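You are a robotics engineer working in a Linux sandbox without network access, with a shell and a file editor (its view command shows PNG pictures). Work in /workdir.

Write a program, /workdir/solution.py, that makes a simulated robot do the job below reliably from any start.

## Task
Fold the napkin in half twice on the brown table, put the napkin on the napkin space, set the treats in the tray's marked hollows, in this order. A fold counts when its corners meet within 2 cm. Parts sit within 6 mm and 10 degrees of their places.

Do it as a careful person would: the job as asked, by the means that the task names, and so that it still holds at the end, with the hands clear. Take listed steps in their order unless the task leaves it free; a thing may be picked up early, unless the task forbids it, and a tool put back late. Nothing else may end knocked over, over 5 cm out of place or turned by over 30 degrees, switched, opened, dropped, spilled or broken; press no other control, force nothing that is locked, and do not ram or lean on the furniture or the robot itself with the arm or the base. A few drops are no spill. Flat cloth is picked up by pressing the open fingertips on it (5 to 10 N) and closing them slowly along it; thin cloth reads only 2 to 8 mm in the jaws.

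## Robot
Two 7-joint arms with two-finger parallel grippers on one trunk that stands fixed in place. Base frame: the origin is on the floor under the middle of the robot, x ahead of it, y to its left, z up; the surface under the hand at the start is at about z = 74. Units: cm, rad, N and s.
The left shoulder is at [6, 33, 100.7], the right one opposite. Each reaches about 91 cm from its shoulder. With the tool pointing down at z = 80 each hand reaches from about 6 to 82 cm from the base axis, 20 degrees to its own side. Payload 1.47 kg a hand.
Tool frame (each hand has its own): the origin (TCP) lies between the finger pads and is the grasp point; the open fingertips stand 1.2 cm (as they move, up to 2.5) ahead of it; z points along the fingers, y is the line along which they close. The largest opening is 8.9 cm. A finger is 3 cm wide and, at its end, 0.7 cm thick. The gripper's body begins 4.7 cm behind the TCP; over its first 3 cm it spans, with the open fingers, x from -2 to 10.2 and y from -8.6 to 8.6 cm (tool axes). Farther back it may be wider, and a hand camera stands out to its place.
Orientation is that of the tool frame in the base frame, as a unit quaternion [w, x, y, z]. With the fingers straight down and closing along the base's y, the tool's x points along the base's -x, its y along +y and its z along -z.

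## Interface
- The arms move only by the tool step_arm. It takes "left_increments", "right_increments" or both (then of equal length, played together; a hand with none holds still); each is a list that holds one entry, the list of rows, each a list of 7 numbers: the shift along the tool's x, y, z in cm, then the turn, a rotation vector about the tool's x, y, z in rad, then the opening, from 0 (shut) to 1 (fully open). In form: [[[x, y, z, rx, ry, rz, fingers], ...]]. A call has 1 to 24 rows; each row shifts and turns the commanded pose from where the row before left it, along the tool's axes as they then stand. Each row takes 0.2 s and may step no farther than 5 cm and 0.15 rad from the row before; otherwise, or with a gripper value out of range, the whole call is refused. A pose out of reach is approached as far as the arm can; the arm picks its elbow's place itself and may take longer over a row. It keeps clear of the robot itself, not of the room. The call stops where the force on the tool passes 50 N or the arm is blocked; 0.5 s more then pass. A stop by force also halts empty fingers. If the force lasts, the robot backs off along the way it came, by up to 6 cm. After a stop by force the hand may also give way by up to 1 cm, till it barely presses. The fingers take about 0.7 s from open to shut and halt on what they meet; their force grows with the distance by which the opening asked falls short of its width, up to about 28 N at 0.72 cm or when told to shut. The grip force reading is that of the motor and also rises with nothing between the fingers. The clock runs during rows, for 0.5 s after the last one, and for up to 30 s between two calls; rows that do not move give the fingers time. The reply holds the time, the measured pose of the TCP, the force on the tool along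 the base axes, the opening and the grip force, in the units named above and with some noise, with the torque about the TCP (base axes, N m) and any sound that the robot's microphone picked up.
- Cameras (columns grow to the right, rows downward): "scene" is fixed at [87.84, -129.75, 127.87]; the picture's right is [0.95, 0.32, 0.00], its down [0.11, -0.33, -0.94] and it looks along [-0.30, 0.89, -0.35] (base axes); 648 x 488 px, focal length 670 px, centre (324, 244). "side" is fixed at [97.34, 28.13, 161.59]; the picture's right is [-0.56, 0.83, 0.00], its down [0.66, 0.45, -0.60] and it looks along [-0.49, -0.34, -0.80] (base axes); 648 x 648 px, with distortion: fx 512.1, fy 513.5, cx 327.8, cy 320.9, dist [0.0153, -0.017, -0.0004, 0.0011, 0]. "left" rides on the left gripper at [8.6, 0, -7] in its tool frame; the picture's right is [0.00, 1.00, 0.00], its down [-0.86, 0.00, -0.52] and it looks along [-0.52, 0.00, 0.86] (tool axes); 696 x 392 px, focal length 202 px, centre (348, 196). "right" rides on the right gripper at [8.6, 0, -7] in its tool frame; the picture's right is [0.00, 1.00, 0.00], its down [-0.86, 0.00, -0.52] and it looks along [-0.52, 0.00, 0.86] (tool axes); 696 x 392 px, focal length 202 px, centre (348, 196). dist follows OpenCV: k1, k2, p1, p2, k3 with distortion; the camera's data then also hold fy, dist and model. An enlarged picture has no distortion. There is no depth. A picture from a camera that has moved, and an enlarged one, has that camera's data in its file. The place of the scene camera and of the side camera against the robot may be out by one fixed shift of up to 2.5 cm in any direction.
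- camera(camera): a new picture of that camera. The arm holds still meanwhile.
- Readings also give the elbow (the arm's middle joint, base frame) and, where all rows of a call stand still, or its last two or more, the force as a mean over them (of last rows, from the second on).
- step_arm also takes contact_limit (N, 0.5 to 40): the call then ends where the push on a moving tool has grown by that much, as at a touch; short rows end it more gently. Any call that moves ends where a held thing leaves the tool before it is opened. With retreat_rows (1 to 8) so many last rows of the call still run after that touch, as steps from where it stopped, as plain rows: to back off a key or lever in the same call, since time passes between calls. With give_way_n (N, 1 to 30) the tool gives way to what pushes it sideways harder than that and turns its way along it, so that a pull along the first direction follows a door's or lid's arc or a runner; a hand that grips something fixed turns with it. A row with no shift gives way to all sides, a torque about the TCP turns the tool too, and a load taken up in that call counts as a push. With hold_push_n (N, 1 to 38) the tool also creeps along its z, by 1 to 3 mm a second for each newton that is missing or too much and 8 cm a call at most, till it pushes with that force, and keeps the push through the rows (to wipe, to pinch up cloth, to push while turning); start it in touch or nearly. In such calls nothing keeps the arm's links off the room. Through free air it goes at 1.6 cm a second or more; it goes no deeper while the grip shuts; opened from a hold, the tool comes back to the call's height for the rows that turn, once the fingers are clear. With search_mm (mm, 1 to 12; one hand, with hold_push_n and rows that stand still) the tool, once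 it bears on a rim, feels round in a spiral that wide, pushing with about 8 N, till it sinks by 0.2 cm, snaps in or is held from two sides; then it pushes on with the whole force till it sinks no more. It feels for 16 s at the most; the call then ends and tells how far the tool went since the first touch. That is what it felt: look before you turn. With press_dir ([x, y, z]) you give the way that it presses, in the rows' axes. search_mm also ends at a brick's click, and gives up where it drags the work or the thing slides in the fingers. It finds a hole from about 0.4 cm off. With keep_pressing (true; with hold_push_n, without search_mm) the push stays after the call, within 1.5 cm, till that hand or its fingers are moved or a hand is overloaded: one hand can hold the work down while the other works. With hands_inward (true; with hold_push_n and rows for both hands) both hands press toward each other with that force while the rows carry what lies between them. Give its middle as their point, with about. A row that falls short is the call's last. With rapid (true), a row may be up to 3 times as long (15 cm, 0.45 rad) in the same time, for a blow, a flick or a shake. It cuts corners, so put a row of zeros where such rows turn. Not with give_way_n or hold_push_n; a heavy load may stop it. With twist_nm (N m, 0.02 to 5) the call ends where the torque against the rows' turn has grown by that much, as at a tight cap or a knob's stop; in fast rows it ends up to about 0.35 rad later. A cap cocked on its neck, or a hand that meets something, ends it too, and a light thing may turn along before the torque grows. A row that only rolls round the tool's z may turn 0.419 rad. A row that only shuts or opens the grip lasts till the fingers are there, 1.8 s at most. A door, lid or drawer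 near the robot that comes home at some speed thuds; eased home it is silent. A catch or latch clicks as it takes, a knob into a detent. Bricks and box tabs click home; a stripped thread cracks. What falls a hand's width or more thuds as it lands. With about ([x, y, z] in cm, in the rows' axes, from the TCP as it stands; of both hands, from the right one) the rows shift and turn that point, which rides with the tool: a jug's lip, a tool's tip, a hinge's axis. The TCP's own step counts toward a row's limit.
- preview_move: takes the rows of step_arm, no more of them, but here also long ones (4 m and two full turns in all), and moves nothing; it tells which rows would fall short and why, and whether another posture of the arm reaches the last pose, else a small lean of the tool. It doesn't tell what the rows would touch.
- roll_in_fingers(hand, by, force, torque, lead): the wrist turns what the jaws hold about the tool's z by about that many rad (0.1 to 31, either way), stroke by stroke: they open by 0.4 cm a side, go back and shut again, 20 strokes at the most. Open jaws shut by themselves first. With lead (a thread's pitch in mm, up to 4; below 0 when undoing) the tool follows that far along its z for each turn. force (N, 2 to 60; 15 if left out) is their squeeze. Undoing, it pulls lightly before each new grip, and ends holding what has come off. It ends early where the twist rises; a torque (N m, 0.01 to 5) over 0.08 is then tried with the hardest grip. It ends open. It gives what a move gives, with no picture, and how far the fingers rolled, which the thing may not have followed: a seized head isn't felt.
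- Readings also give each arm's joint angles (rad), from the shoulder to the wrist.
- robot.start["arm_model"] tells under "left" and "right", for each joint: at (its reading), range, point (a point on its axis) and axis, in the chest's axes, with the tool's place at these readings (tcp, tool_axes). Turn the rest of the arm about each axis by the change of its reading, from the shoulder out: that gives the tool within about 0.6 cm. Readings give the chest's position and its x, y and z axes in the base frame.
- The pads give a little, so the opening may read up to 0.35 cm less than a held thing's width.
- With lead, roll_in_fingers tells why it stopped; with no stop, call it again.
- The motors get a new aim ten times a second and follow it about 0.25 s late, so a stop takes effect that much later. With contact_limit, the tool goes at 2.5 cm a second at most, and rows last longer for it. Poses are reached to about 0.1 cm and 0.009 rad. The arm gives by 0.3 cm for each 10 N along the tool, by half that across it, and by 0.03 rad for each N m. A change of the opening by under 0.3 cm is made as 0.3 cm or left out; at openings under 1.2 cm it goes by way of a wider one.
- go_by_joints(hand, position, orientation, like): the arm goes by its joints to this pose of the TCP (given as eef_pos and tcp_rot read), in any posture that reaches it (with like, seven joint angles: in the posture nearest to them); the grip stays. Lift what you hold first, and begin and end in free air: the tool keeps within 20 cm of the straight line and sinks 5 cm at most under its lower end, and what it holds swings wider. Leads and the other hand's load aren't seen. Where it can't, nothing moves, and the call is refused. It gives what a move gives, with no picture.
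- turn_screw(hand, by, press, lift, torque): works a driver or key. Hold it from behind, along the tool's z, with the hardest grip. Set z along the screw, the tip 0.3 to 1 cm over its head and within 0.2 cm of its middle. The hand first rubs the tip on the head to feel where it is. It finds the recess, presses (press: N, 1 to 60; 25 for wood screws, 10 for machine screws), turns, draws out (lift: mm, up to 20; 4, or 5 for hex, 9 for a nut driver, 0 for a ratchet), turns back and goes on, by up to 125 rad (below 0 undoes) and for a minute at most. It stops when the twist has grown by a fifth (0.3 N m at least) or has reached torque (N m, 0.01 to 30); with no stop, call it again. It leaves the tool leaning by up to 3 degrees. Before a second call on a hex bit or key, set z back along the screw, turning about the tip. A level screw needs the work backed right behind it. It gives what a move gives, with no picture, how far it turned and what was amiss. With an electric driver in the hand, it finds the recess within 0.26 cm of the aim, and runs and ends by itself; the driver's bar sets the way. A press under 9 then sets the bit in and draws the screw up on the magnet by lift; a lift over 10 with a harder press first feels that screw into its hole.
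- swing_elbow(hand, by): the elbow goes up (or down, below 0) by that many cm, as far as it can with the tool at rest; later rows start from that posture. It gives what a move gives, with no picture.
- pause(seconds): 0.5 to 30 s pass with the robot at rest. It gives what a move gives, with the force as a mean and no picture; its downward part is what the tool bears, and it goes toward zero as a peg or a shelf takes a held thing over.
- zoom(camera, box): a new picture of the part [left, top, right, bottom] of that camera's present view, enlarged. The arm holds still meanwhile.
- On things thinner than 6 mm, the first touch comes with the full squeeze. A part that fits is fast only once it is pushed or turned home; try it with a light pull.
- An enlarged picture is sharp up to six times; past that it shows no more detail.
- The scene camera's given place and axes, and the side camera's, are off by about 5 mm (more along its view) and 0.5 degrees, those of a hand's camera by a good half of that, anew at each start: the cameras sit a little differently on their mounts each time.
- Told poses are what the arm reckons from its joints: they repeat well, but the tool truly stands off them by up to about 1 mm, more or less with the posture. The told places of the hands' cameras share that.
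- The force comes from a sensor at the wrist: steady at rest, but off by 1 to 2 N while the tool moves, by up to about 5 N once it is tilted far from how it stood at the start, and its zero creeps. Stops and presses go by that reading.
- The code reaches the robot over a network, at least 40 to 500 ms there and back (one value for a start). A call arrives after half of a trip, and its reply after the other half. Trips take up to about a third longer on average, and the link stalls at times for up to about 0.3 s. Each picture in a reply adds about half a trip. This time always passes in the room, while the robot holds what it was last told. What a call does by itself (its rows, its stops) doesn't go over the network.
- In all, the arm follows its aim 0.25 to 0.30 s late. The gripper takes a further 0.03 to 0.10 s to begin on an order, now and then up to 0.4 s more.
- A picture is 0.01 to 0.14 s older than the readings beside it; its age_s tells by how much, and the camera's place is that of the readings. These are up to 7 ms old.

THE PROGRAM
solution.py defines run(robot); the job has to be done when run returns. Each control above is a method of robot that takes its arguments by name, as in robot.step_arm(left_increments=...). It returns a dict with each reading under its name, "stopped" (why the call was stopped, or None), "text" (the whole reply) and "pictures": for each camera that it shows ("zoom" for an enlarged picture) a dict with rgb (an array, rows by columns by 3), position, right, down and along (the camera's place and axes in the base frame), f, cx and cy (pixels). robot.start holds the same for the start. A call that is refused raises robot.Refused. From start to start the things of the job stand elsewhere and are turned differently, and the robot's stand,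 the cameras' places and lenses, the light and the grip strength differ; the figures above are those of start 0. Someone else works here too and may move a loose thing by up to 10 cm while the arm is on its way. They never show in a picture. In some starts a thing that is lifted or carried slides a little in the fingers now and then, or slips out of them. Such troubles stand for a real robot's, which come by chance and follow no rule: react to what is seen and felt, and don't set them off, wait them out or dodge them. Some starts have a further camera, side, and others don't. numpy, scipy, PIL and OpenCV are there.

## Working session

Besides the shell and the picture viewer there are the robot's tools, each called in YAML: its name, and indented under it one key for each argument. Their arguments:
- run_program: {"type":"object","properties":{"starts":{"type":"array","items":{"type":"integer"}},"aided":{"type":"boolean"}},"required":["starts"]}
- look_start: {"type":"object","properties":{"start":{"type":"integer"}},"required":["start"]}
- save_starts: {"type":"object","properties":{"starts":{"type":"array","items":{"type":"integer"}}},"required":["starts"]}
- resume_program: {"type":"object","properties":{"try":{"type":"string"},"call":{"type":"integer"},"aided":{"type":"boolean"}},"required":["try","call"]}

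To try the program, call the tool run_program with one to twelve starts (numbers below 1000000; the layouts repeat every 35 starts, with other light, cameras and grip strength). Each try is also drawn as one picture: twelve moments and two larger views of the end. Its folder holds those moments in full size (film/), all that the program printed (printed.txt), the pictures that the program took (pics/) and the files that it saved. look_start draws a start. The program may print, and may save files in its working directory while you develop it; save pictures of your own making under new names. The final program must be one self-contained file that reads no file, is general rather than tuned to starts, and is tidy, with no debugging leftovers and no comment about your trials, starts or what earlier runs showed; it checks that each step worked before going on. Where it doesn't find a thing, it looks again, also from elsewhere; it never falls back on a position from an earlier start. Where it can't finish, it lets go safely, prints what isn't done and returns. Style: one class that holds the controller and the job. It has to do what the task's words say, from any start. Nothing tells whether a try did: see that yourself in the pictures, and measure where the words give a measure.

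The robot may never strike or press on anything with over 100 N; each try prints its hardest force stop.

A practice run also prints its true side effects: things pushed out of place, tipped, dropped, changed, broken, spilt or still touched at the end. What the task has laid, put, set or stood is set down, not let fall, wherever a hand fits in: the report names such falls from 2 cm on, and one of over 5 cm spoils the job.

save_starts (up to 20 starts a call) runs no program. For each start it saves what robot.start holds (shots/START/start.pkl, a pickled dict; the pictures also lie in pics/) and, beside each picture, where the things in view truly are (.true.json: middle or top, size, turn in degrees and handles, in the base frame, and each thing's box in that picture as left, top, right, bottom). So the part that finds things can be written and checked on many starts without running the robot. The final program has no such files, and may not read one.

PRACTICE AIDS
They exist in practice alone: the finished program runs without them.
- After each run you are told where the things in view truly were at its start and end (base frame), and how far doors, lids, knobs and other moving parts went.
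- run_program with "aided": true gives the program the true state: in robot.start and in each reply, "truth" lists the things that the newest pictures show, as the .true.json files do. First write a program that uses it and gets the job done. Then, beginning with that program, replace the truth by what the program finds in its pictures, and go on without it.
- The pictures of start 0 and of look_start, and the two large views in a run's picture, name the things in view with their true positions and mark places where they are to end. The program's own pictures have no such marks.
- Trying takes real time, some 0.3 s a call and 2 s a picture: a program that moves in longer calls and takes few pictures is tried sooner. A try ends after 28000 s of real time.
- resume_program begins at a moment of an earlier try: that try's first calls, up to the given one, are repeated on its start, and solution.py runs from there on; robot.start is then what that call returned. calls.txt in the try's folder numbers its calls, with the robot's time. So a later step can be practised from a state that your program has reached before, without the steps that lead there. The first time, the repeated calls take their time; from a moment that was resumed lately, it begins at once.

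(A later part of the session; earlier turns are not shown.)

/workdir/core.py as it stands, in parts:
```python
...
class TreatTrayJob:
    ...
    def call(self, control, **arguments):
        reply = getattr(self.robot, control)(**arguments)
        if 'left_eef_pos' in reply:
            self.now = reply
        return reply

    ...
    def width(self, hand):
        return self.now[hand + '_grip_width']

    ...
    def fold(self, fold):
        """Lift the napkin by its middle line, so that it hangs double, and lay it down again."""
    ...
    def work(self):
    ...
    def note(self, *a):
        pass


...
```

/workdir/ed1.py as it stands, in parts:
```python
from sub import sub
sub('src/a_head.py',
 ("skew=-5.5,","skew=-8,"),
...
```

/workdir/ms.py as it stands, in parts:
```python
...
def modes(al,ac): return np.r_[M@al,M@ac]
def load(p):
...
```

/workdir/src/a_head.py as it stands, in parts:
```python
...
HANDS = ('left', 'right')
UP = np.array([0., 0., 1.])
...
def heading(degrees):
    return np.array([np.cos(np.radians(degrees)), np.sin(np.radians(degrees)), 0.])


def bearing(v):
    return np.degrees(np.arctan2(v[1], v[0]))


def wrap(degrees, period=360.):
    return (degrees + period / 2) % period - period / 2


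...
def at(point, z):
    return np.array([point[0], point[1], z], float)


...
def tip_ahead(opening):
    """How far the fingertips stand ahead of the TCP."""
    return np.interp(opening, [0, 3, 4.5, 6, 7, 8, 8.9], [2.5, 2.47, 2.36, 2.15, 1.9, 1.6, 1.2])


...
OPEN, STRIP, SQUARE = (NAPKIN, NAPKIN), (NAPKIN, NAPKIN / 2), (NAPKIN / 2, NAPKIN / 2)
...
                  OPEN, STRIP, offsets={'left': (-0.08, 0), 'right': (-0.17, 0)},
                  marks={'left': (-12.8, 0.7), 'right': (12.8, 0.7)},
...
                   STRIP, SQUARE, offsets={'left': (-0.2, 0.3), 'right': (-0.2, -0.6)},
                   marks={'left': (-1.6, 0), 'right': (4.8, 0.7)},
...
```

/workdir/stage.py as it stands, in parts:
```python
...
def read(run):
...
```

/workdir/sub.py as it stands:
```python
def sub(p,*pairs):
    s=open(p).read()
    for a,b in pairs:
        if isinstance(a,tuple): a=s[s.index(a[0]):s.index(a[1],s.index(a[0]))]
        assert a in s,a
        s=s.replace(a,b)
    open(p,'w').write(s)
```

```bash
cd /workdir; python ms.py 075 | cut -c1-200; for s in 7013 7022 7023 7011 7015; do echo $s; grep -E "slide|CLOTH (tray|square)|scoop|tray [01]" runs/075_start$s/log.txt | cut -c1-190; done
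```

```text
modes: along U-L,0-3,1-2 | across U-L,0-3,1-2
7009 9          sq 0.8 [ 0.40 -0.50 -0.30  0.00 -0.20 -0.20] top 76.0 | drag [ 0.35  0.10  0.40  0.15  0.00  0.10] top 76.1>76.5 turn -4 0.18 end 1.2
7011 11         sq 1.1 [ 0.25  0.10 -0.20 -0.95  0.10  0.20] top 75.7 | drag [-0.20  0.60  0.40  0.25  0.30  0.80] top 75.5>76.0 turn -8 0.19 end 1.7
7013 13         sq 1.6 [ 0.50 -0.40 -0.20  1.20 -0.40 -0.20] top 75.6 | drag [ 0.30 -0.30  0.30 -0.05 -0.10  0.20] top 75.6>77.0 turn -8 0.29 end 2.3
7014 14         sq 1.0 [-0.25  0.20  0.10 -0.95  0.00 -0.10] top 76.1 | drag [ 0.55  0.00  0.70  0.45  0.00  0.50] top 75.8>76.6 turn -4 0.26 end 0.8
7015 15         sq 0.9 [ 0.75  0.00 -0.10  0.10 -0.30  0.10] top 75.6 | drag [-0.35 -0.20  0.50  0.90 -0.10  1.10] top 76.6>76.8 turn -14 0.24 end 1.7
7016 16         sq 0.7 [-0.25 -0.40 -0.10 -0.20 -0.40 -0.20] top 76.0 | drag [ 0.10  0.00  0.20  0.40  0.10  0.30] top 75.9>76.6 turn -6 0.23 end 0.6
7017 17         sq 0.8 [ 0.30 -0.60  0.00 -0.05 -0.50 -0.20] top 76.4 | drag [-0.05  0.20  0.50  0.05  0.00  0.30] top 75.6>76.7 turn -10 0.23 end 0.6
7019 19         sq 0.7 [ 0.00 -0.30  0.10 -0.30 -0.50 -0.30] top 76.1 | drag [ 0.45  0.10  0.20  0.60  0.10  0.70] top 76.0>76.4 turn -8 0.23 end 0.8
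7021 21         sq 0.5 [ 0.30 -0.10 -0.10 -0.15 -0.50 -0.20] top 76.1 | drag [ 0.20 -0.20  0.20  0.10 -0.10 -0.10] top 75.5>76.7 turn -6 0.28 end 0.7
7022 22         sq 1.4 [ 0.30 -0.80 -0.40  0.45 -0.70 -0.40] top 76.2 | drag [-0.05 -0.20 -0.10  0.45 -0.10  0.20] top 75.9>77.2 turn -6 0.25 end 2.0
7023 23         sq 0.9 [ 0.25 -0.50 -0.20  0.20 -0.60 -0.40] top 76.2 | drag [-0.00  0.20  0.40  0.95  0.00  0.30] top 76.0>76.8 turn -6 0.19 end 1.8
7028 28         sq 1.7 [ 0.70 -0.60 -0.60  0.55 -0.70 -0.60] top 76.0 | drag [-0.30  0.10 -0.10 -0.15 -0.00  0.30] top 76.0>76.4 turn -8 0.24 end 1.4
075 drag mean [ 0.08  0.03  0.30  0.34  0.01  0.39] sd [ 0.28  0.24  0.23  0.34  0.11  0.32]
sq mean [ 0.27 -0.32 -0.17 -0.01 -0.39 -0.21] sd [ 0.30  0.30  0.19  0.57  0.24  0.21] gap 1.02
slid mean [ 0.26 -0.29 -0.21  0.00 -0.38 -0.25] sd [ 0.28  0.30  0.17  0.57  0.28  0.19] gap 1.06
tray mean [ 0.34 -0.26  0.09  0.35 -0.37  0.14] sd [ 0.30  0.40  0.37  0.60  0.36  0.43] gap 1.26
end mean [ 0.34 -0.29  0.03  0.36 -0.36  0.23] sd [ 0.32  0.43  0.36  0.66  0.40  0.40] gap 1.29
7013
24|42 tray 1.00 None
44|99 stray 0.00
64|156 stray 0.00
65|156 CLOTH square gap 1.63 along [-7.9 -8.3 -8.1 -7.5] across [7.8 6.7 6.9 8.2] z [74. 74. 74. 74.] top 75.60 open 0.23 ctr [-0.3  0.5  0.4] at [49.98 10.12 74.  ] 196.42
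67|160 tray 1.00 ([-0.04  0.01  0.  ] 0.01)
67|160 slide right 0.22 [55.98  9.9  74.  ] [-14.23   5.99   0.  ] 74.00
76|182 stray 0.00
77|182 CLOTH square gap 1.57 along [-7.7 -8.2 -8.1 -7.5] across [7.6 6.6 6.7 8. ] z [74.  74.  74.  74.1] top 75.60 open 0.23 ctr [-0.3  0.4  0.4] at [40.26 10.42 74.  ] 270.42
81|194 scoop 0.29
86|204 stray 0.00
87|204 CLOTH tray gap 1.85 along [-8.  -8.5 -8.7 -7.5] across [6.9 6.1 6.  7.4] z [74.9 74.9 74.8 74.9] top 77.00 open 0.21 ctr [-0.4  0.5  0.2] at [ 40.97 -22.05  75.  ] 262.42
87|204 slide right 0.33 [ 43.6  -16.65  75.  ] [-1.61  0.19  0.  ] 8.00
95|219 stray 0.00
96|219 CLOTH tray gap 2.28 along [-7.8 -8.4 -8.6 -7.2] across [7.4 6.7 6.3 8. ] z [74.9 74.8 74.8 74.9] top 76.30 open 0.22 ctr [-0.5  0.6  0.1] at [ 40.51 -22.17  75.  ] 270.42
108|242 tray 0.73 ([0.  0.1 0. ] -0.16)
115|254 tray 0.99 ([-0.01 -0.13  0.  ] 0.17)
127|276 tray 0.62 ([-0.03  0.08  0.  ] -0.06)
134|291 tray 0.94 ([ 0.02 -0.12  0.  ] 0.04)
150|317 tray 0.56 ([0.01 0.03 0.  ] -0.18)
157|330 tray 0.95 ([-0.03 -0.01  0.  ] 0.21)
176|358 tray 0 ()
178|360 tray 0.53 ([ 0.1  -0.16  0.  ] 0.02)
185|374 tray 0.95 ([-0.09  0.15  0.  ] -0.03)
211|413 tray 0.61 ([0.11 0.11 0.  ] 0.03)
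219|442 tray 0.96 ([0.18 0.45 0.  ] -0.22)
7022
24|40 tray 0.94 None
44|87 stray 0.00
64|134 stray 0.00
65|134 CLOTH square gap 1.36 along [-8.2 -8.3 -7.9 -7.4] across [7.4 7.1 7.5 8.1] z [74.  74.  74.  74.2] top 76.20 open 0.23 ctr [-0.4  0.6  0.5] at [52.74 15.88 74.  ] 197.46
67|138 tray 0.97 ([-0.11 -0.06  0.  ] 0.05)
67|138 slide left 0.93 [58.75 15.77 74.  ] [-16.8   13.02   0.  ] 73.99
80|165 stray 0.00
81|165 CLOTH square gap 1.50 along [-8.5 -8.7 -8.3 -7.7] across [7.  6.6 7.  7.7] z [74.  74.  74.  74.2] top 75.90 open 0.23 ctr [-0.6  0.4  0.5] at [40.58 22.94 74.  ] 269.45
85|176 scoop 0.25
90|185 stray 0.00
91|185 CLOTH tray gap 1.92 along [-8.7 -8.8 -8.3 -7.7] across [6.6 5.9 6.1 7.4] z [74.8 74.8 74.8 75. ] top 77.20 open 0.21 ctr [-0.6  0.6  0.3] at [41.62 -9.7  75.  ] 263.45
91|185 slide right 0.27 [44.16 -4.26 75.  ] [-1.39  0.71  0.  ] 8.00
99|198 stray 0.00
100|198 CLOTH tray gap 2.01 along [-8.7 -8.8 -8.1 -7.6] across [7.1 6.4 6.3 8. ] z [74.9 74.8 74.8 75. ] top 76.50 open 0.22 ctr [-0.7  0.6  0.2] at [41.32 -9.49 75.  ] 271.45
112|219 tray 0.56 ([0.11 0.13 0.  ] 0.00)
119|231 tray 0.89 ([-0.13 -0.16  0.  ] -0.05)
131|249 tray 0.67 ([-0.04  0.16  0.  ] -0.22)
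138|263 tray 0.90 ([ 0.11 -0.13  0.  ] 0.26)
169|303 tray 0.62 ([ 0.24 -0.    0.  ] -0.19)
176|315 tray 0.91 ([-0.2  -0.06  0.  ] 0.18)
192|339 tray 0.68 ([0.08 0.1  0.  ] 0.03)
199|351 tray 0.91 ([-0.09 -0.04  0.  ] -0.10)
215|374 tray 0.61 ([-0.1   0.13  0.  ] 0.12)
222|388 tray 0.90 ([ 0.07 -0.13  0.  ] -0.02)
7023
24|40 tray 0.99 None
45|87 stray 0.00
65|138 stray 0.00
66|138 CLOTH square gap 0.90 along [-8.2 -8.3 -8.1 -7.7] across [7.3 7.2 7.6 7.9] z [74.1 74.1 74.  74.2] top 76.20 open 0.23 ctr [-0.5  0.6  0.4] at [50.01 10.15 74.  ] 198.36
68|142 tray 1.00 ([-0.03 -0.03  0.  ] -0.00)
68|142 slide right 0.20 [56.02 10.14 74.  ] [-1.    8.69  0.  ] 66.32
77|161 stray 0.00
78|161 CLOTH square gap 1.18 along [-8.1 -8.4 -8.1 -7.6] across [7.3 7.1 7.6 7.9] z [74.2 74.  74.  74.3] top 76.00 open 0.23 ctr [-0.5  0.4  0.4] at [52.72 13.1  74.  ] 264.68
82|171 scoop 0.19
87|180 stray 0.00
88|180 CLOTH tray gap 1.64 along [-8.  -8.2 -8.3 -7.7] across [7.2 6.2 6.4 7.8] z [75.1 74.9 74.8 75.2] top 76.80 open 0.22 ctr [-0.5  0.5  0.2] at [ 50.08 -19.28  75.  ] 258.68
88|180 slide right 0.31 [ 53.07 -14.06  75.  ] [-1.05  0.68  0.  ] 6.00
96|194 stray 0.00
97|194 CLOTH tray gap 1.84 along [-8.3 -8.5 -8.5 -7.9] across [7.3 6.2 6.1 7.8] z [74.9 74.8 74.8 74.9] top 76.70 open 0.22 ctr [-0.6  0.5  0.2] at [ 49.85 -18.99  75.  ] 262.68
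109|218 tray 0.68 ([ 0.04 -0.    0.  ] -0.05)
116|229 tray 1.00 ([-0.06 -0.06  0.  ] 0.04)
128|252 tray 0.69 ([0.05 0.07 0.  ] -0.09)
135|265 tray 0.94 ([-0.05 -0.08  0.  ] 0.10)
151|288 tray 0.81 ([0.08 0.08 0.  ] -0.05)
158|302 tray 0.95 ([-0.04 -0.08  0.  ] 0.03)
186|342 tray 0.73 ([ 0.04 -0.    0.  ] -0.04)
193|354 tray 0.95 ([-0.1   0.02  0.  ] 0.01)
208|374 tray 0.73 ([ 0.17 -0.02  0.  ] -0.03)
215|387 tray 0.94 ([-0.14  0.04  0.  ] 0.06)
7011
24|42 tray 0.99 None
58|121 stray 0.00
78|170 stray 0.00
79|170 CLOTH square gap 1.14 along [-8.1 -8.5 -8.3 -8.2] across [8.  9.  8.8 7.9] z [74.1 74.1 74.  74.1] top 75.70 open 0.24 ctr [-1.1  1.   0.3] at [49.49 10.71 74.  ] 203.18
81|175 tray 1.00 ([ 0.04 -0.    0.  ] -0.03)
81|175 slide right 0.22 [55.47 11.2  74.  ] [-9.53  8.48  0.  ] 68.25
90|196 stray 0.00
91|196 CLOTH square gap 1.24 along [-7.7 -8.  -7.9 -7.8] across [8.5 9.4 9.3 8.2] z [74.1 74.1 74.  74.1] top 75.50 open 0.24 ctr [-1.   1.2  0.2] at [44.41 13.93 74.  ] 273.43
95|208 scoop 0.19
100|218 stray 0.00
101|218 CLOTH tray gap 1.62 along [-7.3 -7.5 -7.8 -8. ] across [8.7 9.6 8.7 8.1] z [74.9 74.8 74.8 74.9] top 76.00 open 0.23 ctr [-0.8  1.3  0.1] at [ 45.21 -18.3   75.  ] 265.43
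101|218 slide right 0.33 [ 47.56 -12.77  75.  ] [-0.82  0.11  0.  ] 6.00
109|233 stray 0.00
110|233 CLOTH tray gap 1.68 along [-7.1 -7.3 -7.6 -7.8] across [8.9 9.8 8.8 8.2] z [74.9 74.8 74.8 74.9] top 76.00 open 0.23 ctr [-0.7  1.3  0. ] at [ 45.13 -18.54  75.  ] 271.43
122|258 tray 0.75 ([0.22 0.08 0.  ] -0.54)
129|271 tray 0.98 ([-0.08 -0.17  0.  ] 0.11)
140|291 tray 0.75 ([ 0.08 -0.03  0.  ] -0.04)
147|306 tray 0.94 ([-0.05  0.03  0.  ] 0.05)
163|335 tray 0.63 ([ 0.13 -0.08  0.  ] -0.16)
170|350 tray 0.94 ([-0.15  0.06  0.  ] 0.14)
189|377 tray 0.55 ([0.17 0.09 0.  ] -0.16)
196|391 tray 0.94 ([-0.17 -0.13  0.  ] 0.15)
212|419 tray 0.39 ([ 0.24 -6.48  0.  ] -0.06)
214|420 tray 0.55 ([0.1  0.16 0.  ] -0.06)
221|435 tray 0.95 ([-0.09 -0.14  0.  ] 0.04)
7015
24|47 tray 1.00 None
58|133 stray 0.00
78|192 stray 0.00
79|192 CLOTH square gap 0.93 along [-7.5 -8.3 -8.2 -7.5] across [7.5 7.6 7.5 7.8] z [75.2 75.3 74.8 75.3] top 75.60 open 0.23 ctr [-0.5  0.5  0.4] at [49.4  9.4 74. ] 200.57
81|198 tray 1.00 ([-0.04 -0.11  0.  ] 0.02)
81|198 slide right 0.25 [55.41  9.62 74.  ] [-24.3    2.53   0.  ] 76.56
91|226 stray 0.00
92|226 CLOTH square gap 0.65 along [-7.1 -7.7 -7.4 -7.1] across [7.6 7.7 7.7 8. ] z [74.1 74.1 74.  74.2] top 76.60 open 0.22 ctr [-0.8  0.7  0.4] at [30.63  6.62 74.  ] 283.13
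96|240 scoop 0.24
102|256 stray 0.00
103|256 CLOTH tray gap 1.74 along [-7.8 -7.7 -7.9 -7.6] across [7.1 6.9 5.8 7.6] z [75.3 75.2 75.4 75.2] top 76.80 open 0.21 ctr [-0.7  0.6  0.3] at [ 36.23 -37.62  75.  ] 269.13
103|256 slide right 0.46 [ 38.22 -31.95  75.  ] [-1.58 -0.15  0.  ] 8.00
111|273 stray 0.00
112|273 CLOTH tray gap 1.71 along [-7.8 -7.8 -7.9 -7.6] across [7.1 6.9 5.9 7.6] z [75.2 75.2 75.2 75.1] top 76.50 open 0.21 ctr [-0.7  0.6  0.2] at [ 35.79 -38.01  75.  ] 277.13
124|302 tray 0.64 ([0.03 0.09 0.  ] -0.07)
131|316 tray 0.99 ([-0.01 -0.14  0.  ] 0.05)
143|339 tray 0.64 ([-0.1  -0.03  0.  ] -0.03)
150|354 tray 0.93 ([0.08 0.03 0.  ] 0.05)
166|381 tray 0.65 ([-0.03 -0.08  0.  ] -0.20)
173|395 tray 0.95 ([0.04 0.07 0.  ] 0.18)
192|425 tray 0 ()
194|427 tray 0.70 ([0.07 0.04 0.  ] -0.05)
201|442 tray 0.94 ([-0.06 -0.06  0.  ] 0.04)
217|471 tray 0.57 ([0.04 0.09 0.  ] 0.11)
224|485 tray 0.96 ([-0.04 -0.04  0.  ] -0.11)
```

```bash
cd /workdir && cat > stv.py <<'E'
import sys,glob,re,numpy as np
from ms import modes
f=lambda s:np.array(s.split(),float)
for p in sys.argv[1:]:
  X=[]
  for r in sorted(glob.glob(f'runs/{p}*')):
    t=open(r+'/log.txt').read()
    m=re.search(r'CLOTH strip gap ([\d.]+) along \[(.*?)\] across \[(.*?)\]',t); q=re.search(r'CLOTH square gap ([\d.]+) along \[(.*?)\] across \[(.*?)\]',t)
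    if m and q and float(m[1])<1.5:
        al,ac=f(m[2]),f(m[3]); X.append(np.r_[al[0]-al[3],al[1]-al[2],ac[0]-ac[3],ac[1]-ac[2],modes(f(q[2]),f(q[3]))])
  X=np.array(X); s=open(r+'/solution.py').read()
  print(p,len(X),re.findall(r"skew=(-?\d+)",s),'T' if 'on the truth' in s else 'V','strip',X.mean(0)[:4],X.std(0)[:4],'sq',X.mean(0)[4:],X.std(0)[4:])
E
python stv.py 065 066 067 068 070 071 072 073 074 075; diff <(sed -n '/^FIRST_FOLD/,/^def on_crease/p' runs/068*2736/solution.py) <(sed -n '/^FIRST_FOLD/,/^def on_crease/p' solution.py)
```

```text
065 10 ['-5', '0'] V strip [-0.08 -0.11 -0.31  0.19] [ 0.18  0.18  0.29  0.20] sq [-0.18 -0.24 -0.30  0.38 -0.05 -0.09] [ 0.27  0.28  0.29  0.51  0.17  0.30]
066 12 ['-5', '0'] V strip [ 0.02 -0.01 -0.14  0.11] [ 0.16  0.19  0.31  0.12] sq [-0.18 -0.32 -0.35 -0.00  0.02 -0.38] [ 0.38  0.20  0.44  0.45  0.30  0.35]
067 12 ['-5', '0'] V strip [ 0.08 -0.07 -0.15  0.13] [ 0.20  0.17  0.23  0.14] sq [-0.22 -0.20 -0.50 -0.02  0.11 -0.21] [ 0.27  0.39  0.44  0.32  0.45  0.33]
068 12 ['-5', '0'] V strip [-0.05 -0.07 -0.17  0.05] [ 0.21  0.16  0.29  0.17] sq [-0.15 -0.40 -0.24  0.12  0.03 -0.33] [ 0.38  0.32  0.43  0.48  0.35  0.24]
070 12 ['-8', '-3'] T strip [ 0.10  0.05 -0.30  0.20] [ 0.15  0.15  0.26  0.11] sq [ 0.08 -0.46 -0.53 -0.03  0.15 -0.51] [ 0.61  0.57  0.32  0.55  0.55  0.54]
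071 12 ['-8', '-3', '3'] T strip [ 0.14  0.07 -0.27  0.10] [ 0.24  0.10  0.19  0.12] sq [-0.32 -0.52 -0.71  0.38 -0.42 -0.43] [ 0.34  0.43  0.39  0.48  0.52  0.42]
072 12 ['-8', '-3', '0', '-6', '-4'] T strip [ 0.13 -0.14 -0.14  0.23] [ 0.27  0.19  0.24  0.12] sq [-0.14 -0.23 -0.29 -0.20 -0.17 -0.10] [ 0.39  0.37  0.40  0.61  0.25  0.37]
073 12 ['-8', '-3', '-6', '-3'] T strip [ 0.01 -0.01 -0.09  0.12] [ 0.17  0.14  0.22  0.17] sq [-0.62  0.05  1.17 -0.82  0.42 -0.07] [ 1.71  0.57  1.12  1.00  0.41  0.45]
074 12 ['-8', '-3', '-6', '-3'] T strip [ 0.02 -0.08 -0.05  0.22] [ 0.13  0.09  0.18  0.11] sq [-0.27 -0.25 -0.62 -0.65 -0.03 -0.36] [ 0.66  0.29  0.70  0.41  0.18  0.63]
075 12 ['-7', '-4'] V strip [ 0.12 -0.02 -0.37  0.09] [ 0.19  0.16  0.25  0.16] sq [ 0.27 -0.32 -0.17 -0.01 -0.39 -0.21] [ 0.30  0.30  0.19  0.57  0.24  0.21]
1c1
< FIRST_FOLD = Fold(Hold(14.0, {'left': 0, 'right': 0}, False, skew=-5.5, length=13.7, tilt=15, drag=2.0, tail=0.7),
---
> FIRST_FOLD = Fold(Hold(14.0, {'left': 0, 'right': 0}, False, skew=-7, length=13.7, tilt=15, drag=2.0, tail=0.7),
5c5
< SECOND_FOLD = Fold(Hold(5.7, {'left': 12, 'right': 12}, True, skew=0, length=12.0, tilt=25, drag=3.5, tail=3.0),
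---
> SECOND_FOLD = Fold(Hold(5.7, {'left': 12, 'right': 12}, True, skew=-4, length=12.0, tilt=25, drag=3.5, tail=3.0),
```

```bash
cd /workdir
python - <<'E'
from sub import sub
sub('src/a_head.py',("skew=-7, length=13.7","skew=-6, length=13.7"),
("offsets={'left': (-0.08, 0), 'right': (-0.17, 0)}","offsets={'left': (-0.16, 0), 'right': (-0.12, 0)}"),
("offsets={'left': (-0.2, 0.3), 'right': (-0.2, -0.6)}","offsets={'left': (-0.2, 0.3), 'right': (-0.02, -0.6)}"))
E
cat > exp/cj.py <<'E'
class Dev(Dev):
    def lead(s,hold,steps): TreatTrayJob.lead(s,hold,steps)
    def set_treats(s): pass
    def withdraw(s,h): pass
    def pinch(s,fold,poses):
        super().pinch(fold,poses)
        if fold.size==STRIP:
            l,r=(p+tip_ahead(0)*a[:,2] for p,a in map(s.pose,HANDS)); a=bearing(r-l)-90; tip=(l+r)/2
            views={h:s.call('camera',camera=h)['pictures'][h] for h in HANDS}
            pickle.dump(dict(views=views,mount=s.mount,l=l,r=r,T=s.T['napkin']),open('p0.pkl','wb'))
            c=np.array(s.T['napkin']['own_corners']); k=(c-at(tip,74))@np.c_[heading(a),heading(a+90),UP]
            s.note('OFF p0 gap 0 along',k[:,0].round(2),'across',k[:,1].round(2),'z',k[:,2].round(1),'top',s.T['napkin']['top_z'],'w',s.width('left'),s.width('right'),'turn',wrap(a-s.napkin[1]))
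@guarded
def run(j):
    j.note('VAR',j.start_no%35)
    try: j.work()
    finally: print(*getattr(j,'gaps',[]),'real %.0f'%(time.time()-j.t0))
E
cat src/c_camera.py; python build.py exp/cj.py
cat > boot2.py <<'E'
import sys,numpy as np
from ms import load,M
Mi=np.linalg.pinv(M)
def gaps(m):
    c=np.stack([m[:,:3]@Mi.T,m[:,3:]@Mi.T],-1); return np.linalg.norm(c[:,:,None]-c[:,None],axis=-1).max((1,2))
S=[];Dr=[];mean=[]
for p in sys.argv[1:]:
    D=load(p); s=np.array([d['sq'][2] for d in D]); e=np.array([d['end'][2] for d in D]); S+=list(s-s.mean(0)); Dr+=list(e-s-(e-s).mean(0)); mean=e.mean(0); print(p,'end mean',mean,'sd',e.std(0))
E=1.05*(np.array(S)[:,None]+np.array(Dr)[None]).reshape(-1,6)
def pf(sh): g=gaps(E+sh); return round(100*np.mean(1/(1+np.exp(-(g-2)/.08))),1)
print('zero bias',pf(0),'last bias',pf(mean))
for k,n in enumerate('ULal 03al 12al ULac 03ac 12ac'.split()): print(n,[(d,pf(np.eye(6)[k]*d)) for d in (-.6,-.3,.3,.6)])
E
python boot2.py 075
```

```text
    # ------------------------------------------------------------- cameras

    def projection(self, picture, mount=None):
        """3 x 4 camera matrix of a hand's picture, with the camera's mounting error taken out."""
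        mount = self.mount[picture['hand']] if mount is None else mount
        told = np.array([picture['right'], picture['down'], picture['along']])
        axes = Rotation.from_rotvec(mount[3:]).as_matrix() @ told
        lens = np.array([[picture['f'], 0, picture['cx'] - 0.5], [0, picture['f'], picture['cy'] - 0.5], [0, 0, 1]])
        return lens @ np.c_[axes, -axes @ (picture['position'] + told.T @ mount[:3])]

    def pixels(self, picture, points, mount=None):
        matrix = self.projection(picture, mount)
        seen = np.asarray(points) @ matrix[:, :3].T + matrix[:, 3]
        return seen[..., :2] / seen[..., 2:]

    def on_plane(self, picture, pixels, z):
        matrix = self.projection(picture)
        inverse = np.linalg.inv(matrix[:, :3])
        eye = -inverse @ matrix[:, 3]
        pixels = np.asarray(pixels, float)
        rays = np.concatenate([pixels, np.ones_like(pixels[..., :1])], axis=-1) @ inverse.T
        return eye + rays * (z - eye[2]) / rays[..., 2:]

    def shoot(self, hand, target, radius):
        """Enlarged picture of a ball of this radius round the target, from where the hand is."""
        position, axes = self.pose(hand)
        corners = target + radius * np.array([heading(a) for a in range(0, 360, 30)])
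        x, y, z = ((corners - position) @ axes - CAMERA_IN_TOOL).T
        depth = np.maximum(0.856 * z - 0.517 * x, 1)
        lens = self.robot.start['pictures'][hand]
        size = np.array(lens['rgb'].shape[1::-1])
        seen = lens['f'] * np.c_[y, -0.856 * x - 0.517 * z] / depth[:, None] + [lens['cx'], lens['cy']]
        low, high = np.clip(seen.min(0), 0, size), np.clip(seen.max(0), 0, size)
        extent = size * np.clip(np.max((high - low) / size), 1 / 6, 1)
        low = np.clip((low + high - extent) / 2, 0, size - extent)
        reply = self.call('zoom', camera=hand, box=np.r_[low, low + extent].round().astype(int).tolist())
        return dict(reply['pictures']['zoom'], hand=hand)

    def viewpoint(self, hand, target, distance, swing=0., slant=0.):
        """Pose from which the camera sees the target; swing turns the hand, slant leans it aside and out of glare."""
        out = self.outward(hand, target)
        overhead = leaning(out + 90, slant) @ leaning(out + swing + 180, 14) @ pointing_down(out + swing)
        for lean in range(0, 50, 4):
            axes = leaning(out + 180, lean) @ overhead
            position = target - axes @ (distance * CLEAR_RAY + CAMERA_IN_TOOL)
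            if self.spare_reach(hand, position, axes) > 2:
                break
        return position, axes

    def look(self, hand, target, radius, distance, swing=0., slant=0.):
        self.travel(hand, *self.viewpoint(hand, target, distance, swing, slant))
        return self.shoot(hand, target, radius)

    def sample(self, picture, points, blur=0.):
        """Colours at a 2-D array of places, smoothed over about blur cm; NaN outside the picture."""
        image = picture['rgb'].astype(np.float32)
        sigma = blur * picture['f'] / np.linalg.norm(points.reshape(-1, 3).mean(0) - picture['position'])
        if sigma > 0.3:
            image = cv2.GaussianBlur(image, (0, 0), sigma)
        return cv2.remap(image, self.pixels(picture, points).astype(np.float32), None, cv2.INTER_LINEAR,
                         borderValue=(np.nan,) * 3)

    def top_view(self, picture, centre, angle, half, scale):
        """The picture laid flat on the centre's level: rows run along the bearing, columns to its left."""
        along, across = (np.arange(-round(h * scale), round(h * scale) + 1) / scale for h in half)
        places = centre + along[:, None, None] * heading(angle) + across[None, :, None] * heading(angle + 90)
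        return self.sample(picture, places, 0.4 / scale), places

075 end mean [ 0.34 -0.29  0.03  0.36 -0.36  0.23] sd [ 0.32  0.43  0.36  0.66  0.40  0.40]
zero bias 5.6 last bias 12.8
ULal [(-0.6, np.float64(9.9)), (-0.3, np.float64(6.4)), (0.3, np.float64(6.5)), (0.6, np.float64(9.6))]
03al [(-0.6, np.float64(6.5)), (-0.3, np.float64(5.8)), (0.3, np.float64(5.8)), (0.6, np.float64(6.6))]
12al [(-0.6, np.float64(7.0)), (-0.3, np.float64(6.0)), (0.3, np.float64(5.7)), (0.6, np.float64(6.4))]
ULac [(-0.6, np.float64(10.8)), (-0.3, np.float64(6.6)), (0.3, np.float64(6.6)), (0.6, np.float64(10.8))]
03ac [(-0.6, np.float64(6.6)), (-0.3, np.float64(5.8)), (0.3, np.float64(6.4)), (0.6, np.float64(8.6))]
12ac [(-0.6, np.float64(7.9)), (-0.3, np.float64(6.2)), (0.3, np.float64(6.4)), (0.6, np.float64(8.3))]
```

run_program:
  starts: [7035,7039,7040,7042,7048,7049,7051,7057,7058,7064,7066,7068]
  aided: true

```text
start 7035: the program ran to its end; ended at 211 s after 97 calls; force stops 0; side effects: none; picture: runs/076_start7035/film.png
truly, at the start (base frame, cm): napkin middle [50.6, 17.4, 74.2], its own corners [[34.8, 33.2, 74.0], [34.2, 2.1, 74.0], [66.2, 1.1, 74.1], [66.8, 33.1, 74.0]], 100% lying open; brown table top [66.0, -5.0, 74.0], turned -90.0 degrees; napkin space top [47.1, -22.0, 74.8], turned -94.0 degrees; wooden treat tray middle [46.5, -31.1, 74.9], turned -94.0 degrees; small milk bottle middle [65.7, -58.3, 79.2], turned 145.0 degrees; mince pie middle [78.3, -30.0, 75.4], turned -69.0 degrees; small orange middle [68.8, -30.3, 76.2], turned 134.0 degrees; small apple middle [78.0, -13.7, 76.4], turned -91.0 degrees; carrot middle [64.8, -11.9, 75.1], turned 25.0 degrees
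truly, at the end (base frame, cm): napkin middle [47.4, -22.0, 75.2], its own corners [[55.0, -15.9, 75.0], [54.8, -15.1, 74.9], [55.0, -14.9, 74.8], [55.1, -15.5, 75.0]], 22% lying open; brown table top [66.0, -5.0, 74.0], turned -90.0 degrees; napkin space top [47.1, -22.0, 74.8], turned -94.0 degrees; wooden treat tray middle [46.5, -31.1, 74.9], turned -94.0 degrees; small milk bottle middle [65.7, -58.3, 79.2], turned 145.0 degrees; mince pie middle [78.3, -30.0, 75.4], turned -69.0 degrees; small orange middle [68.8, -30.3, 76.2], turned 134.0 degrees; small apple middle [78.0, -13.7, 76.4], turned -91.0 degrees; carrot middle [64.8, -11.9, 75.1], turned 25.0 degrees
The napkin lies folded on its space and all treats sit in their hollows.
strip 0.5 square 0.4 square 0.5 tray 1.0 tray 1.0 real 607

start 7039: the program ran to its end; ended at 195 s after 98 calls; force stops 0; side effects: none; picture: runs/076_start7039/film.png
truly, at the start (base frame, cm): napkin middle [47.6, 19.6, 74.2], its own corners [[37.3, 39.5, 74.0], [27.4, 10.0, 74.0], [57.5, -0.6, 74.1], [67.8, 29.7, 74.0]], 100% lying open; brown table top [61.0, -5.0, 74.0], turned -90.0 degrees; napkin space top [41.6, -18.1, 74.8], turned -90.0 degrees; wooden treat tray middle [41.6, -27.2, 74.9], turned -90.0 degrees; small milk bottle middle [67.2, -25.6, 79.2], turned 177.0 degrees; mince pie middle [73.5, -44.5, 75.4], turned 123.0 degrees; small orange middle [60.3, -48.5, 76.2], turned 57.0 degrees; small apple middle [58.7, -37.7, 76.4], turned -168.0 degrees; carrot middle [69.2, -11.0, 75.1], turned 17.0 degrees
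truly, at the end (base frame, cm): napkin middle [42.1, -18.1, 75.1], its own corners [[48.9, -11.2, 74.9], [49.1, -10.9, 74.8], [48.4, -10.5, 74.8], [49.0, -11.5, 75.0]], 21% lying open; brown table top [61.0, -5.0, 74.0], turned -90.0 degrees; napkin space top [41.6, -18.1, 74.8], turned -90.0 degrees; wooden treat tray middle [41.6, -27.2, 74.9], turned -90.0 degrees; small milk bottle middle [67.2, -25.6, 79.2], turned 177.0 degrees; mince pie middle [73.5, -44.5, 75.4], turned 123.0 degrees; small orange middle [60.3, -48.5, 76.2], turned 57.0 degrees; small apple middle [58.7, -37.7, 76.4], turned -168.0 degrees; carrot middle [69.2, -11.0, 75.1], turned 17.0 degrees
The napkin lies folded on its space and all treats sit in their hollows.
strip 0.5 square 0.7 square 1.0 tray 1.1 tray 1.2 real 630

start 7040: the program ran to its end; ended at 204 s after 102 calls; force stops 0; side effects: none; picture: runs/076_start7040/film.png
truly, at the start (base frame, cm): napkin middle [58.3, 21.1, 74.2], its own corners [[47.5, 40.7, 74.0], [38.4, 11.0, 74.0], [68.8, 1.2, 74.1], [78.2, 31.7, 74.0]], 100% lying open; brown table top [71.0, -5.0, 74.0], turned -90.0 degrees; napkin space top [52.2, -12.9, 74.8], turned -90.0 degrees; wooden treat tray middle [52.3, -22.0, 74.9], turned -90.0 degrees; small milk bottle middle [65.3, -48.9, 79.2], turned -101.0 degrees; mince pie middle [85.8, -33.3, 75.4], turned -131.0 degrees; small orange middle [77.8, -24.0, 76.2], turned -39.0 degrees; small apple middle [67.6, -60.7, 76.4], turned 44.0 degrees; carrot middle [68.9, -15.4, 75.1], turned -10.0 degrees
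truly, at the end (base frame, cm): napkin middle [52.3, -13.0, 75.1], its own corners [[59.5, -5.6, 74.8], [59.6, -6.0, 74.8], [59.9, -6.2, 74.8], [59.6, -5.8, 74.9]], 23% lying open; brown table top [71.0, -5.0, 74.0], turned -90.0 degrees; napkin space top [52.2, -12.9, 74.8], turned -90.0 degrees; wooden treat tray middle [52.3, -22.0, 74.9], turned -90.0 degrees; small milk bottle middle [65.3, -48.9, 79.2], turned -101.0 degrees; mince pie middle [85.8, -33.3, 75.4], turned -131.0 degrees; small orange middle [77.8, -24.0, 76.2], turned -39.0 degrees; small apple middle [67.6, -60.7, 76.4], turned 44.0 degrees; carrot middle [68.9, -15.4, 75.1], turned -10.0 degrees
The napkin lies folded on its space and all treats sit in their hollows.
strip 0.6 square 1.0 square 1.0 tray 0.7 tray 0.7 real 549

start 7042: the program ran to its end; ended at 187 s after 99 calls; force stops 0; side effects: none; picture: runs/076_start7042/film.png
truly, at the start (base frame, cm): napkin middle [56.4, 20.9, 74.2], its own corners [[35.8, 29.6, 74.0], [47.0, 0.6, 74.0], [77.0, 11.8, 74.1], [65.4, 41.6, 74.0]], 100% lying open; brown table top [66.0, -5.0, 74.0], turned -90.0 degrees; napkin space top [44.4, -21.4, 74.8], turned -87.0 degrees; wooden treat tray middle [44.8, -30.5, 74.9], turned -87.0 degrees; small milk bottle middle [65.6, -55.0, 79.2], turned 137.0 degrees; mince pie middle [64.4, -28.0, 75.4], turned -146.0 degrees; small orange middle [66.1, -45.3, 76.2], turned 88.0 degrees; small apple middle [81.1, -13.1, 76.4], turned 45.0 degrees; carrot middle [69.7, -16.3, 75.1], turned -17.0 degrees
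truly, at the end (base frame, cm): napkin middle [44.7, -21.2, 75.1], its own corners [[51.2, -13.8, 74.9], [51.7, -13.7, 74.9], [51.8, -13.6, 74.8], [51.6, -14.6, 75.0]], 23% lying open; brown table top [66.0, -5.0, 74.0], turned -90.0 degrees; napkin space top [44.4, -21.4, 74.8], turned -87.0 degrees; wooden treat tray middle [44.8, -30.5, 74.9], turned -87.0 degrees; small milk bottle middle [65.6, -55.0, 79.2], turned 137.0 degrees; mince pie middle [64.4, -28.0, 75.4], turned -146.0 degrees; small orange middle [66.1, -45.3, 76.2], turned 88.0 degrees; small apple middle [81.1, -13.1, 76.4], turned 45.0 degrees; carrot middle [69.7, -16.3, 75.1], turned -17.0 degrees
The napkin lies folded on its space and all treats sit in their hollows.
strip 0.1 square 1.1 square 1.3 tray 1.0 tray 1.0 real 557

start 7048: the program ran to its end; ended at 207 s after 97 calls; force stops 0; side effects: none; picture: runs/076_start7048/film.png
truly, at the start (base frame, cm): napkin middle [45.9, 22.8, 74.2], its own corners [[30.1, 38.6, 74.0], [29.5, 7.5, 74.0], [61.5, 6.5, 74.1], [62.1, 38.5, 74.0]], 100% lying open; brown table top [61.0, 0.0, 74.0], turned -90.0 degrees; napkin space top [40.8, -21.6, 74.8], turned -90.0 degrees; wooden treat tray middle [40.9, -30.7, 74.9], turned -90.0 degrees; small milk bottle middle [57.3, -31.9, 79.2], turned -167.0 degrees; mince pie middle [74.8, -19.9, 75.4], turned 97.0 degrees; small orange middle [61.0, -40.3, 76.2], turned 40.0 degrees; small apple middle [59.8, -19.2, 76.4], turned -102.0 degrees; carrot middle [59.8, -5.9, 75.1], turned -30.0 degrees
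truly, at the end (base frame, cm): napkin middle [41.1, -21.5, 75.1], its own corners [[48.3, -14.2, 74.9], [48.4, -13.7, 74.8], [48.7, -14.2, 74.8], [48.3, -15.0, 75.3]], 23% lying open; brown table top [61.0, 0.0, 74.0], turned -90.0 degrees; napkin space top [40.9, -22.9, 74.8], turned -90.0 degrees; wooden treat tray middle [40.8, -32.0, 74.9], turned -90.0 degrees; small milk bottle middle [57.3, -31.9, 79.2], turned -167.0 degrees; mince pie middle [74.8, -19.9, 75.4], turned 97.0 degrees; small orange middle [61.0, -40.3, 76.2], turned 40.0 degrees; small apple middle [59.8, -19.2, 76.4], turned -102.0 degrees; carrot middle [59.8, -5.9, 75.1], turned -30.0 degrees
The napkin lies folded on its space and all treats sit in their hollows.
strip 0.2 square 1.4 square 1.3 tray 1.4 tray 1.4 real 633

start 7049: the program ran to its end; ended at 197 s after 98 calls; force stops 0; side effects: none; picture: runs/076_start7049/film.png
truly, at the start (base frame, cm): napkin middle [47.5, 26.0, 74.2], its own corners [[34.6, 44.2, 74.0], [28.8, 13.7, 74.0], [60.2, 7.4, 74.1], [66.1, 38.8, 74.0]], 100% lying open; brown table top [61.0, 0.0, 74.0], turned -90.0 degrees; napkin space top [43.9, -17.7, 74.8], turned -93.0 degrees; wooden treat tray middle [43.4, -26.9, 74.9], turned -93.0 degrees; small milk bottle middle [63.8, -13.6, 79.2], turned -92.0 degrees; mince pie middle [62.2, -44.2, 75.4], turned -171.0 degrees; small orange middle [53.1, -54.2, 76.2], turned -42.0 degrees; small apple middle [70.8, -23.1, 76.4], turned -31.0 degrees; carrot middle [66.3, -2.9, 75.1], turned 2.0 degrees
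truly, at the end (base frame, cm): napkin middle [44.5, -17.7, 75.1], its own corners [[52.0, -11.1, 74.9], [52.6, -11.0, 74.8], [52.7, -11.5, 74.8], [51.8, -11.4, 74.9]], 23% lying open; brown table top [61.0, 0.0, 74.0], turned -90.0 degrees; napkin space top [43.9, -17.7, 74.8], turned -93.0 degrees; wooden treat tray middle [43.4, -26.9, 74.9], turned -93.0 degrees; small milk bottle middle [63.8, -13.6, 79.2], turned -92.0 degrees; mince pie middle [62.2, -44.2, 75.4], turned -171.0 degrees; small orange middle [53.1, -54.2, 76.2], turned -42.0 degrees; small apple middle [70.8, -23.1, 76.4], turned -31.0 degrees; carrot middle [66.3, -2.9, 75.1], turned 2.0 degrees
The napkin lies folded on its space and all treats sit in their hollows.
strip 0.2 square 1.2 square 1.1 tray 0.9 tray 0.9 real 606

start 7051: the program ran to its end; ended at 216 s after 106 calls; force stops 0; side effects: none; picture: runs/076_start7051/film.png
truly, at the start (base frame, cm): napkin middle [44.7, 29.8, 74.2], its own corners [[27.1, 43.5, 74.0], [30.4, 12.6, 74.0], [62.2, 15.6, 74.1], [58.8, 47.4, 74.0]], 100% lying open; brown table top [61.0, 5.0, 74.0], turned -90.0 degrees; napkin space top [44.3, -13.7, 74.8], turned -96.0 degrees; wooden treat tray middle [43.3, -22.8, 74.9], turned -96.0 degrees; small milk bottle middle [76.5, -9.7, 79.2], turned 71.0 degrees; mince pie middle [64.0, -14.9, 75.4], turned -49.0 degrees; small orange middle [67.4, -25.2, 76.2], turned -72.0 degrees; small apple middle [75.0, -37.5, 76.4], turned 82.0 degrees; carrot middle [69.7, 2.3, 75.1], turned 9.0 degrees
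truly, at the end (base frame, cm): napkin middle [44.7, -13.4, 75.1], its own corners [[52.4, -6.8, 74.9], [53.5, -7.3, 74.9], [52.8, -6.8, 74.8], [52.5, -7.6, 75.0]], 23% lying open; brown table top [61.0, 5.0, 74.0], turned -90.0 degrees; napkin space top [44.3, -13.7, 74.8], turned -96.0 degrees; wooden treat tray middle [43.3, -22.8, 74.9], turned -96.0 degrees; small milk bottle middle [76.5, -9.7, 79.2], turned 71.0 degrees; mince pie middle [64.0, -14.9, 75.4], turned -49.0 degrees; small orange middle [67.4, -25.2, 76.2], turned -72.0 degrees; small apple middle [75.0, -37.5, 76.4], turned 82.0 degrees; carrot middle [69.7, 2.3, 75.1], turned 9.0 degrees
The napkin lies folded on its space and all treats sit in their hollows.
strip 0.3 square 1.2 square 1.2 tray 1.2 tray 1.2 tray 1.2 real 759

start 7057: the program ran to its end; ended at 237 s after 98 calls; force stops 0; side effects: none; picture: runs/076_start7057/film.png
truly, at the start (base frame, cm): napkin middle [52.0, 27.6, 74.2], its own corners [[34.3, 41.3, 74.0], [37.7, 10.4, 74.0], [69.6, 13.5, 74.1], [66.0, 45.2, 74.0]], 100% lying open; brown table top [61.0, 5.0, 74.0], turned -90.0 degrees; napkin space top [41.6, -8.6, 74.8], turned -88.0 degrees; wooden treat tray middle [41.9, -17.8, 74.9], turned -88.0 degrees; small milk bottle middle [55.6, -43.3, 79.2], turned -176.0 degrees; mince pie middle [72.7, 9.1, 75.4], turned -95.0 degrees; small orange middle [59.3, -10.7, 76.2], turned -115.0 degrees; small apple middle [69.3, -31.8, 76.4], turned -48.0 degrees; carrot middle [61.3, 0.8, 75.1], turned -35.0 degrees
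truly, at the end (base frame, cm): napkin middle [42.0, -8.5, 75.1], its own corners [[49.0, -1.1, 74.9], [48.5, -0.4, 74.9], [48.7, -0.5, 74.8], [48.9, -1.7, 75.0]], 22% lying open; brown table top [61.0, 5.0, 74.0], turned -90.0 degrees; napkin space top [41.6, -8.6, 74.8], turned -88.0 degrees; wooden treat tray middle [41.9, -17.8, 74.9], turned -88.0 degrees; small milk bottle middle [55.6, -43.3, 79.2], turned -176.0 degrees; mince pie middle [72.7, 9.1, 75.4], turned -95.0 degrees; small orange middle [59.3, -10.7, 76.2], turned -115.0 degrees; small apple middle [69.3, -31.8, 76.4], turned -48.0 degrees; carrot middle [61.3, 0.8, 75.1], turned -35.0 degrees
The napkin lies folded on its space and all treats sit in their hollows.
strip 0.1 square 1.1 square 0.8 tray 1.5 tray 1.4 real 738

start 7058: the program ran to its end; ended at 213 s after 99 calls; force stops 0; side effects: none; picture: runs/076_start7058/film.png
truly, at the start (base frame, cm): napkin middle [51.6, 24.7, 74.2], its own corners [[39.0, 43.2, 74.0], [32.7, 12.7, 74.0], [63.9, 5.9, 74.1], [70.4, 37.1, 74.0]], 100% lying open; brown table top [66.0, 0.0, 74.0], turned -90.0 degrees; napkin space top [50.3, -18.3, 74.8], turned -95.0 degrees; wooden treat tray middle [49.4, -27.4, 74.9], turned -95.0 degrees; small milk bottle middle [69.7, -12.9, 79.2], turned 93.0 degrees; mince pie middle [70.9, -20.3, 75.4], turned -83.0 degrees; small orange middle [73.5, -43.5, 76.2], turned -10.0 degrees; small apple middle [84.8, -19.5, 76.4], turned 114.0 degrees; carrot middle [75.0, -1.8, 75.1], turned -1.0 degrees
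truly, at the end (base frame, cm): napkin middle [50.7, -18.2, 75.1], its own corners [[58.1, -10.9, 74.9], [58.3, -11.3, 74.9], [58.2, -11.3, 74.8], [58.2, -12.5, 75.0]], 23% lying open; brown table top [66.0, 0.0, 74.0], turned -90.0 degrees; napkin space top [50.3, -18.3, 74.8], turned -95.0 degrees; wooden treat tray middle [49.4, -27.4, 74.9], turned -95.0 degrees; small milk bottle middle [69.7, -12.9, 79.2], turned 93.0 degrees; mince pie middle [70.9, -20.3, 75.4], turned -83.0 degrees; small orange middle [73.5, -43.5, 76.2], turned -10.0 degrees; small apple middle [84.8, -19.5, 76.4], turned 114.0 degrees; carrot middle [75.0, -1.8, 75.1], turned -1.0 degrees
The napkin lies folded on its space and all treats sit in their hollows.
strip 0.3 square 1.1 square 1.2 tray 1.6 tray 1.6 real 604

start 7064: the program ran to its end; ended at 236 s after 98 calls; force stops 0; side effects: none; picture: runs/076_start7064/film.png
truly, at the start (base frame, cm): napkin middle [53.0, 30.2, 74.2], its own corners [[41.7, 49.5, 74.0], [33.3, 19.6, 74.0], [64.0, 10.5, 74.1], [72.6, 41.3, 74.0]], 100% lying open; brown table top [66.0, 5.0, 74.0], turned -90.0 degrees; napkin space top [44.3, -21.8, 74.8], turned -86.0 degrees; wooden treat tray middle [45.0, -30.9, 74.9], turned -86.0 degrees; small milk bottle middle [64.2, -16.1, 79.2], turned 123.0 degrees; mince pie middle [68.0, -26.8, 75.4], turned 23.0 degrees; small orange middle [69.0, -43.3, 76.2], turned 87.0 degrees; small apple middle [79.3, -6.4, 76.4], turned 110.0 degrees; carrot middle [66.4, -4.6, 75.1], turned 27.0 degrees
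truly, at the end (base frame, cm): napkin middle [44.9, -21.9, 75.1], its own corners [[51.0, -14.2, 74.9], [51.6, -14.5, 74.9], [51.1, -15.1, 74.8], [50.8, -14.3, 74.9]], 22% lying open; brown table top [66.0, 5.0, 74.0], turned -90.0 degrees; napkin space top [44.3, -21.8, 74.8], turned -86.0 degrees; wooden treat tray middle [45.0, -30.9, 74.9], turned -86.0 degrees; small milk bottle middle [64.2, -16.1, 79.2], turned 123.0 degrees; mince pie middle [68.0, -26.8, 75.4], turned 23.0 degrees; small orange middle [69.0, -43.3, 76.2], turned 87.0 degrees; small apple middle [79.3, -6.4, 76.4], turned 110.0 degrees; carrot middle [66.4, -4.6, 75.1], turned 27.0 degrees
The napkin lies folded on its space and all treats sit in their hollows.
strip 0.3 square 1.6 square 1.8 tray 1.4 tray 0.9 real 763

start 7066: the program ran to its end; ended at 242 s after 113 calls; force stops 0; side effects: none; picture: runs/076_start7066/film.png
truly, at the start (base frame, cm): napkin middle [51.2, 17.0, 74.2], its own corners [[37.0, 34.3, 74.0], [33.5, 3.4, 74.0], [65.2, -0.7, 74.1], [68.8, 31.1, 74.0]], 100% lying open; brown table top [61.0, -5.0, 74.0], turned -90.0 degrees; napkin space top [42.7, -28.6, 74.8], turned -93.0 degrees; wooden treat tray middle [42.2, -37.7, 74.9], turned -93.0 degrees; small milk bottle middle [71.3, -17.2, 79.2], turned 85.0 degrees; mince pie middle [63.7, -31.0, 75.4], turned 139.0 degrees; small orange middle [60.9, -50.4, 76.2], turned 44.0 degrees; small apple middle [73.5, -38.9, 76.4], turned 166.0 degrees; carrot middle [52.9, -8.8, 75.1], turned 2.0 degrees
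truly, at the end (base frame, cm): napkin middle [43.2, -28.7, 75.1], its own corners [[50.7, -21.9, 74.9], [50.6, -21.8, 74.9], [50.6, -21.6, 74.8], [50.5, -22.1, 75.0]], 22% lying open; brown table top [61.0, -5.0, 74.0], turned -90.0 degrees; napkin space top [42.7, -28.6, 74.8], turned -93.0 degrees; wooden treat tray middle [42.2, -37.7, 74.9], turned -93.0 degrees; small milk bottle middle [71.3, -17.2, 79.2], turned 85.0 degrees; mince pie middle [63.7, -31.0, 75.4], turned 139.0 degrees; small orange middle [60.9, -50.4, 76.2], turned 44.0 degrees; small apple middle [73.5, -38.9, 76.4], turned 166.0 degrees; carrot middle [61.5, -18.6, 75.1], turned 2.0 degrees
The napkin lies folded on its space and all treats sit in their hollows.
strip 0.6 square 1.0 square 0.5 tray 0.9 tray 0.5 real 721

start 7068: the program ran to its end; ended at 243 s after 98 calls; force stops 0; side effects: none; picture: runs/076_start7068/film.png
truly, at the start (base frame, cm): napkin middle [40.2, 9.9, 74.2], its own corners [[23.2, 24.5, 74.0], [25.1, -6.6, 74.0], [57.0, -5.1, 74.1], [55.1, 26.8, 74.0]], 100% lying open; brown table top [56.0, -5.0, 74.0], turned -90.0 degrees; napkin space top [36.5, -25.0, 74.8], turned -90.0 degrees; wooden treat tray middle [36.4, -34.1, 74.9], turned -90.0 degrees; small milk bottle middle [60.2, -40.3, 79.2], turned -14.0 degrees; mince pie middle [66.6, -31.0, 75.4], turned 65.0 degrees; small orange middle [62.1, -51.8, 76.2], turned -74.0 degrees; small apple middle [55.7, -22.8, 76.4], turned 85.0 degrees; carrot middle [60.6, -9.1, 75.1], turned -14.0 degrees
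truly, at the end (base frame, cm): napkin middle [36.7, -24.8, 75.2], its own corners [[43.8, -17.9, 75.0], [43.4, -17.1, 75.1], [42.6, -17.2, 74.8], [43.8, -18.0, 75.1]], 22% lying open; brown table top [56.0, -5.0, 74.0], turned -90.0 degrees; napkin space top [36.5, -25.0, 74.8], turned -90.0 degrees; wooden treat tray middle [36.4, -34.1, 74.9], turned -90.0 degrees; small milk bottle middle [60.2, -40.3, 79.2], turned -14.0 degrees; mince pie middle [66.6, -31.0, 75.4], turned 65.0 degrees; small orange middle [62.1, -51.8, 76.2], turned -74.0 degrees; small apple middle [55.7, -22.8, 76.4], turned 85.0 degrees; carrot middle [60.6, -9.1, 75.1], turned -14.0 degrees
The napkin lies folded on its space and all treats sit in their hollows.
strip 0.2 square 0.7 square 0.8 tray 1.5 tray 1.5 real 757
```

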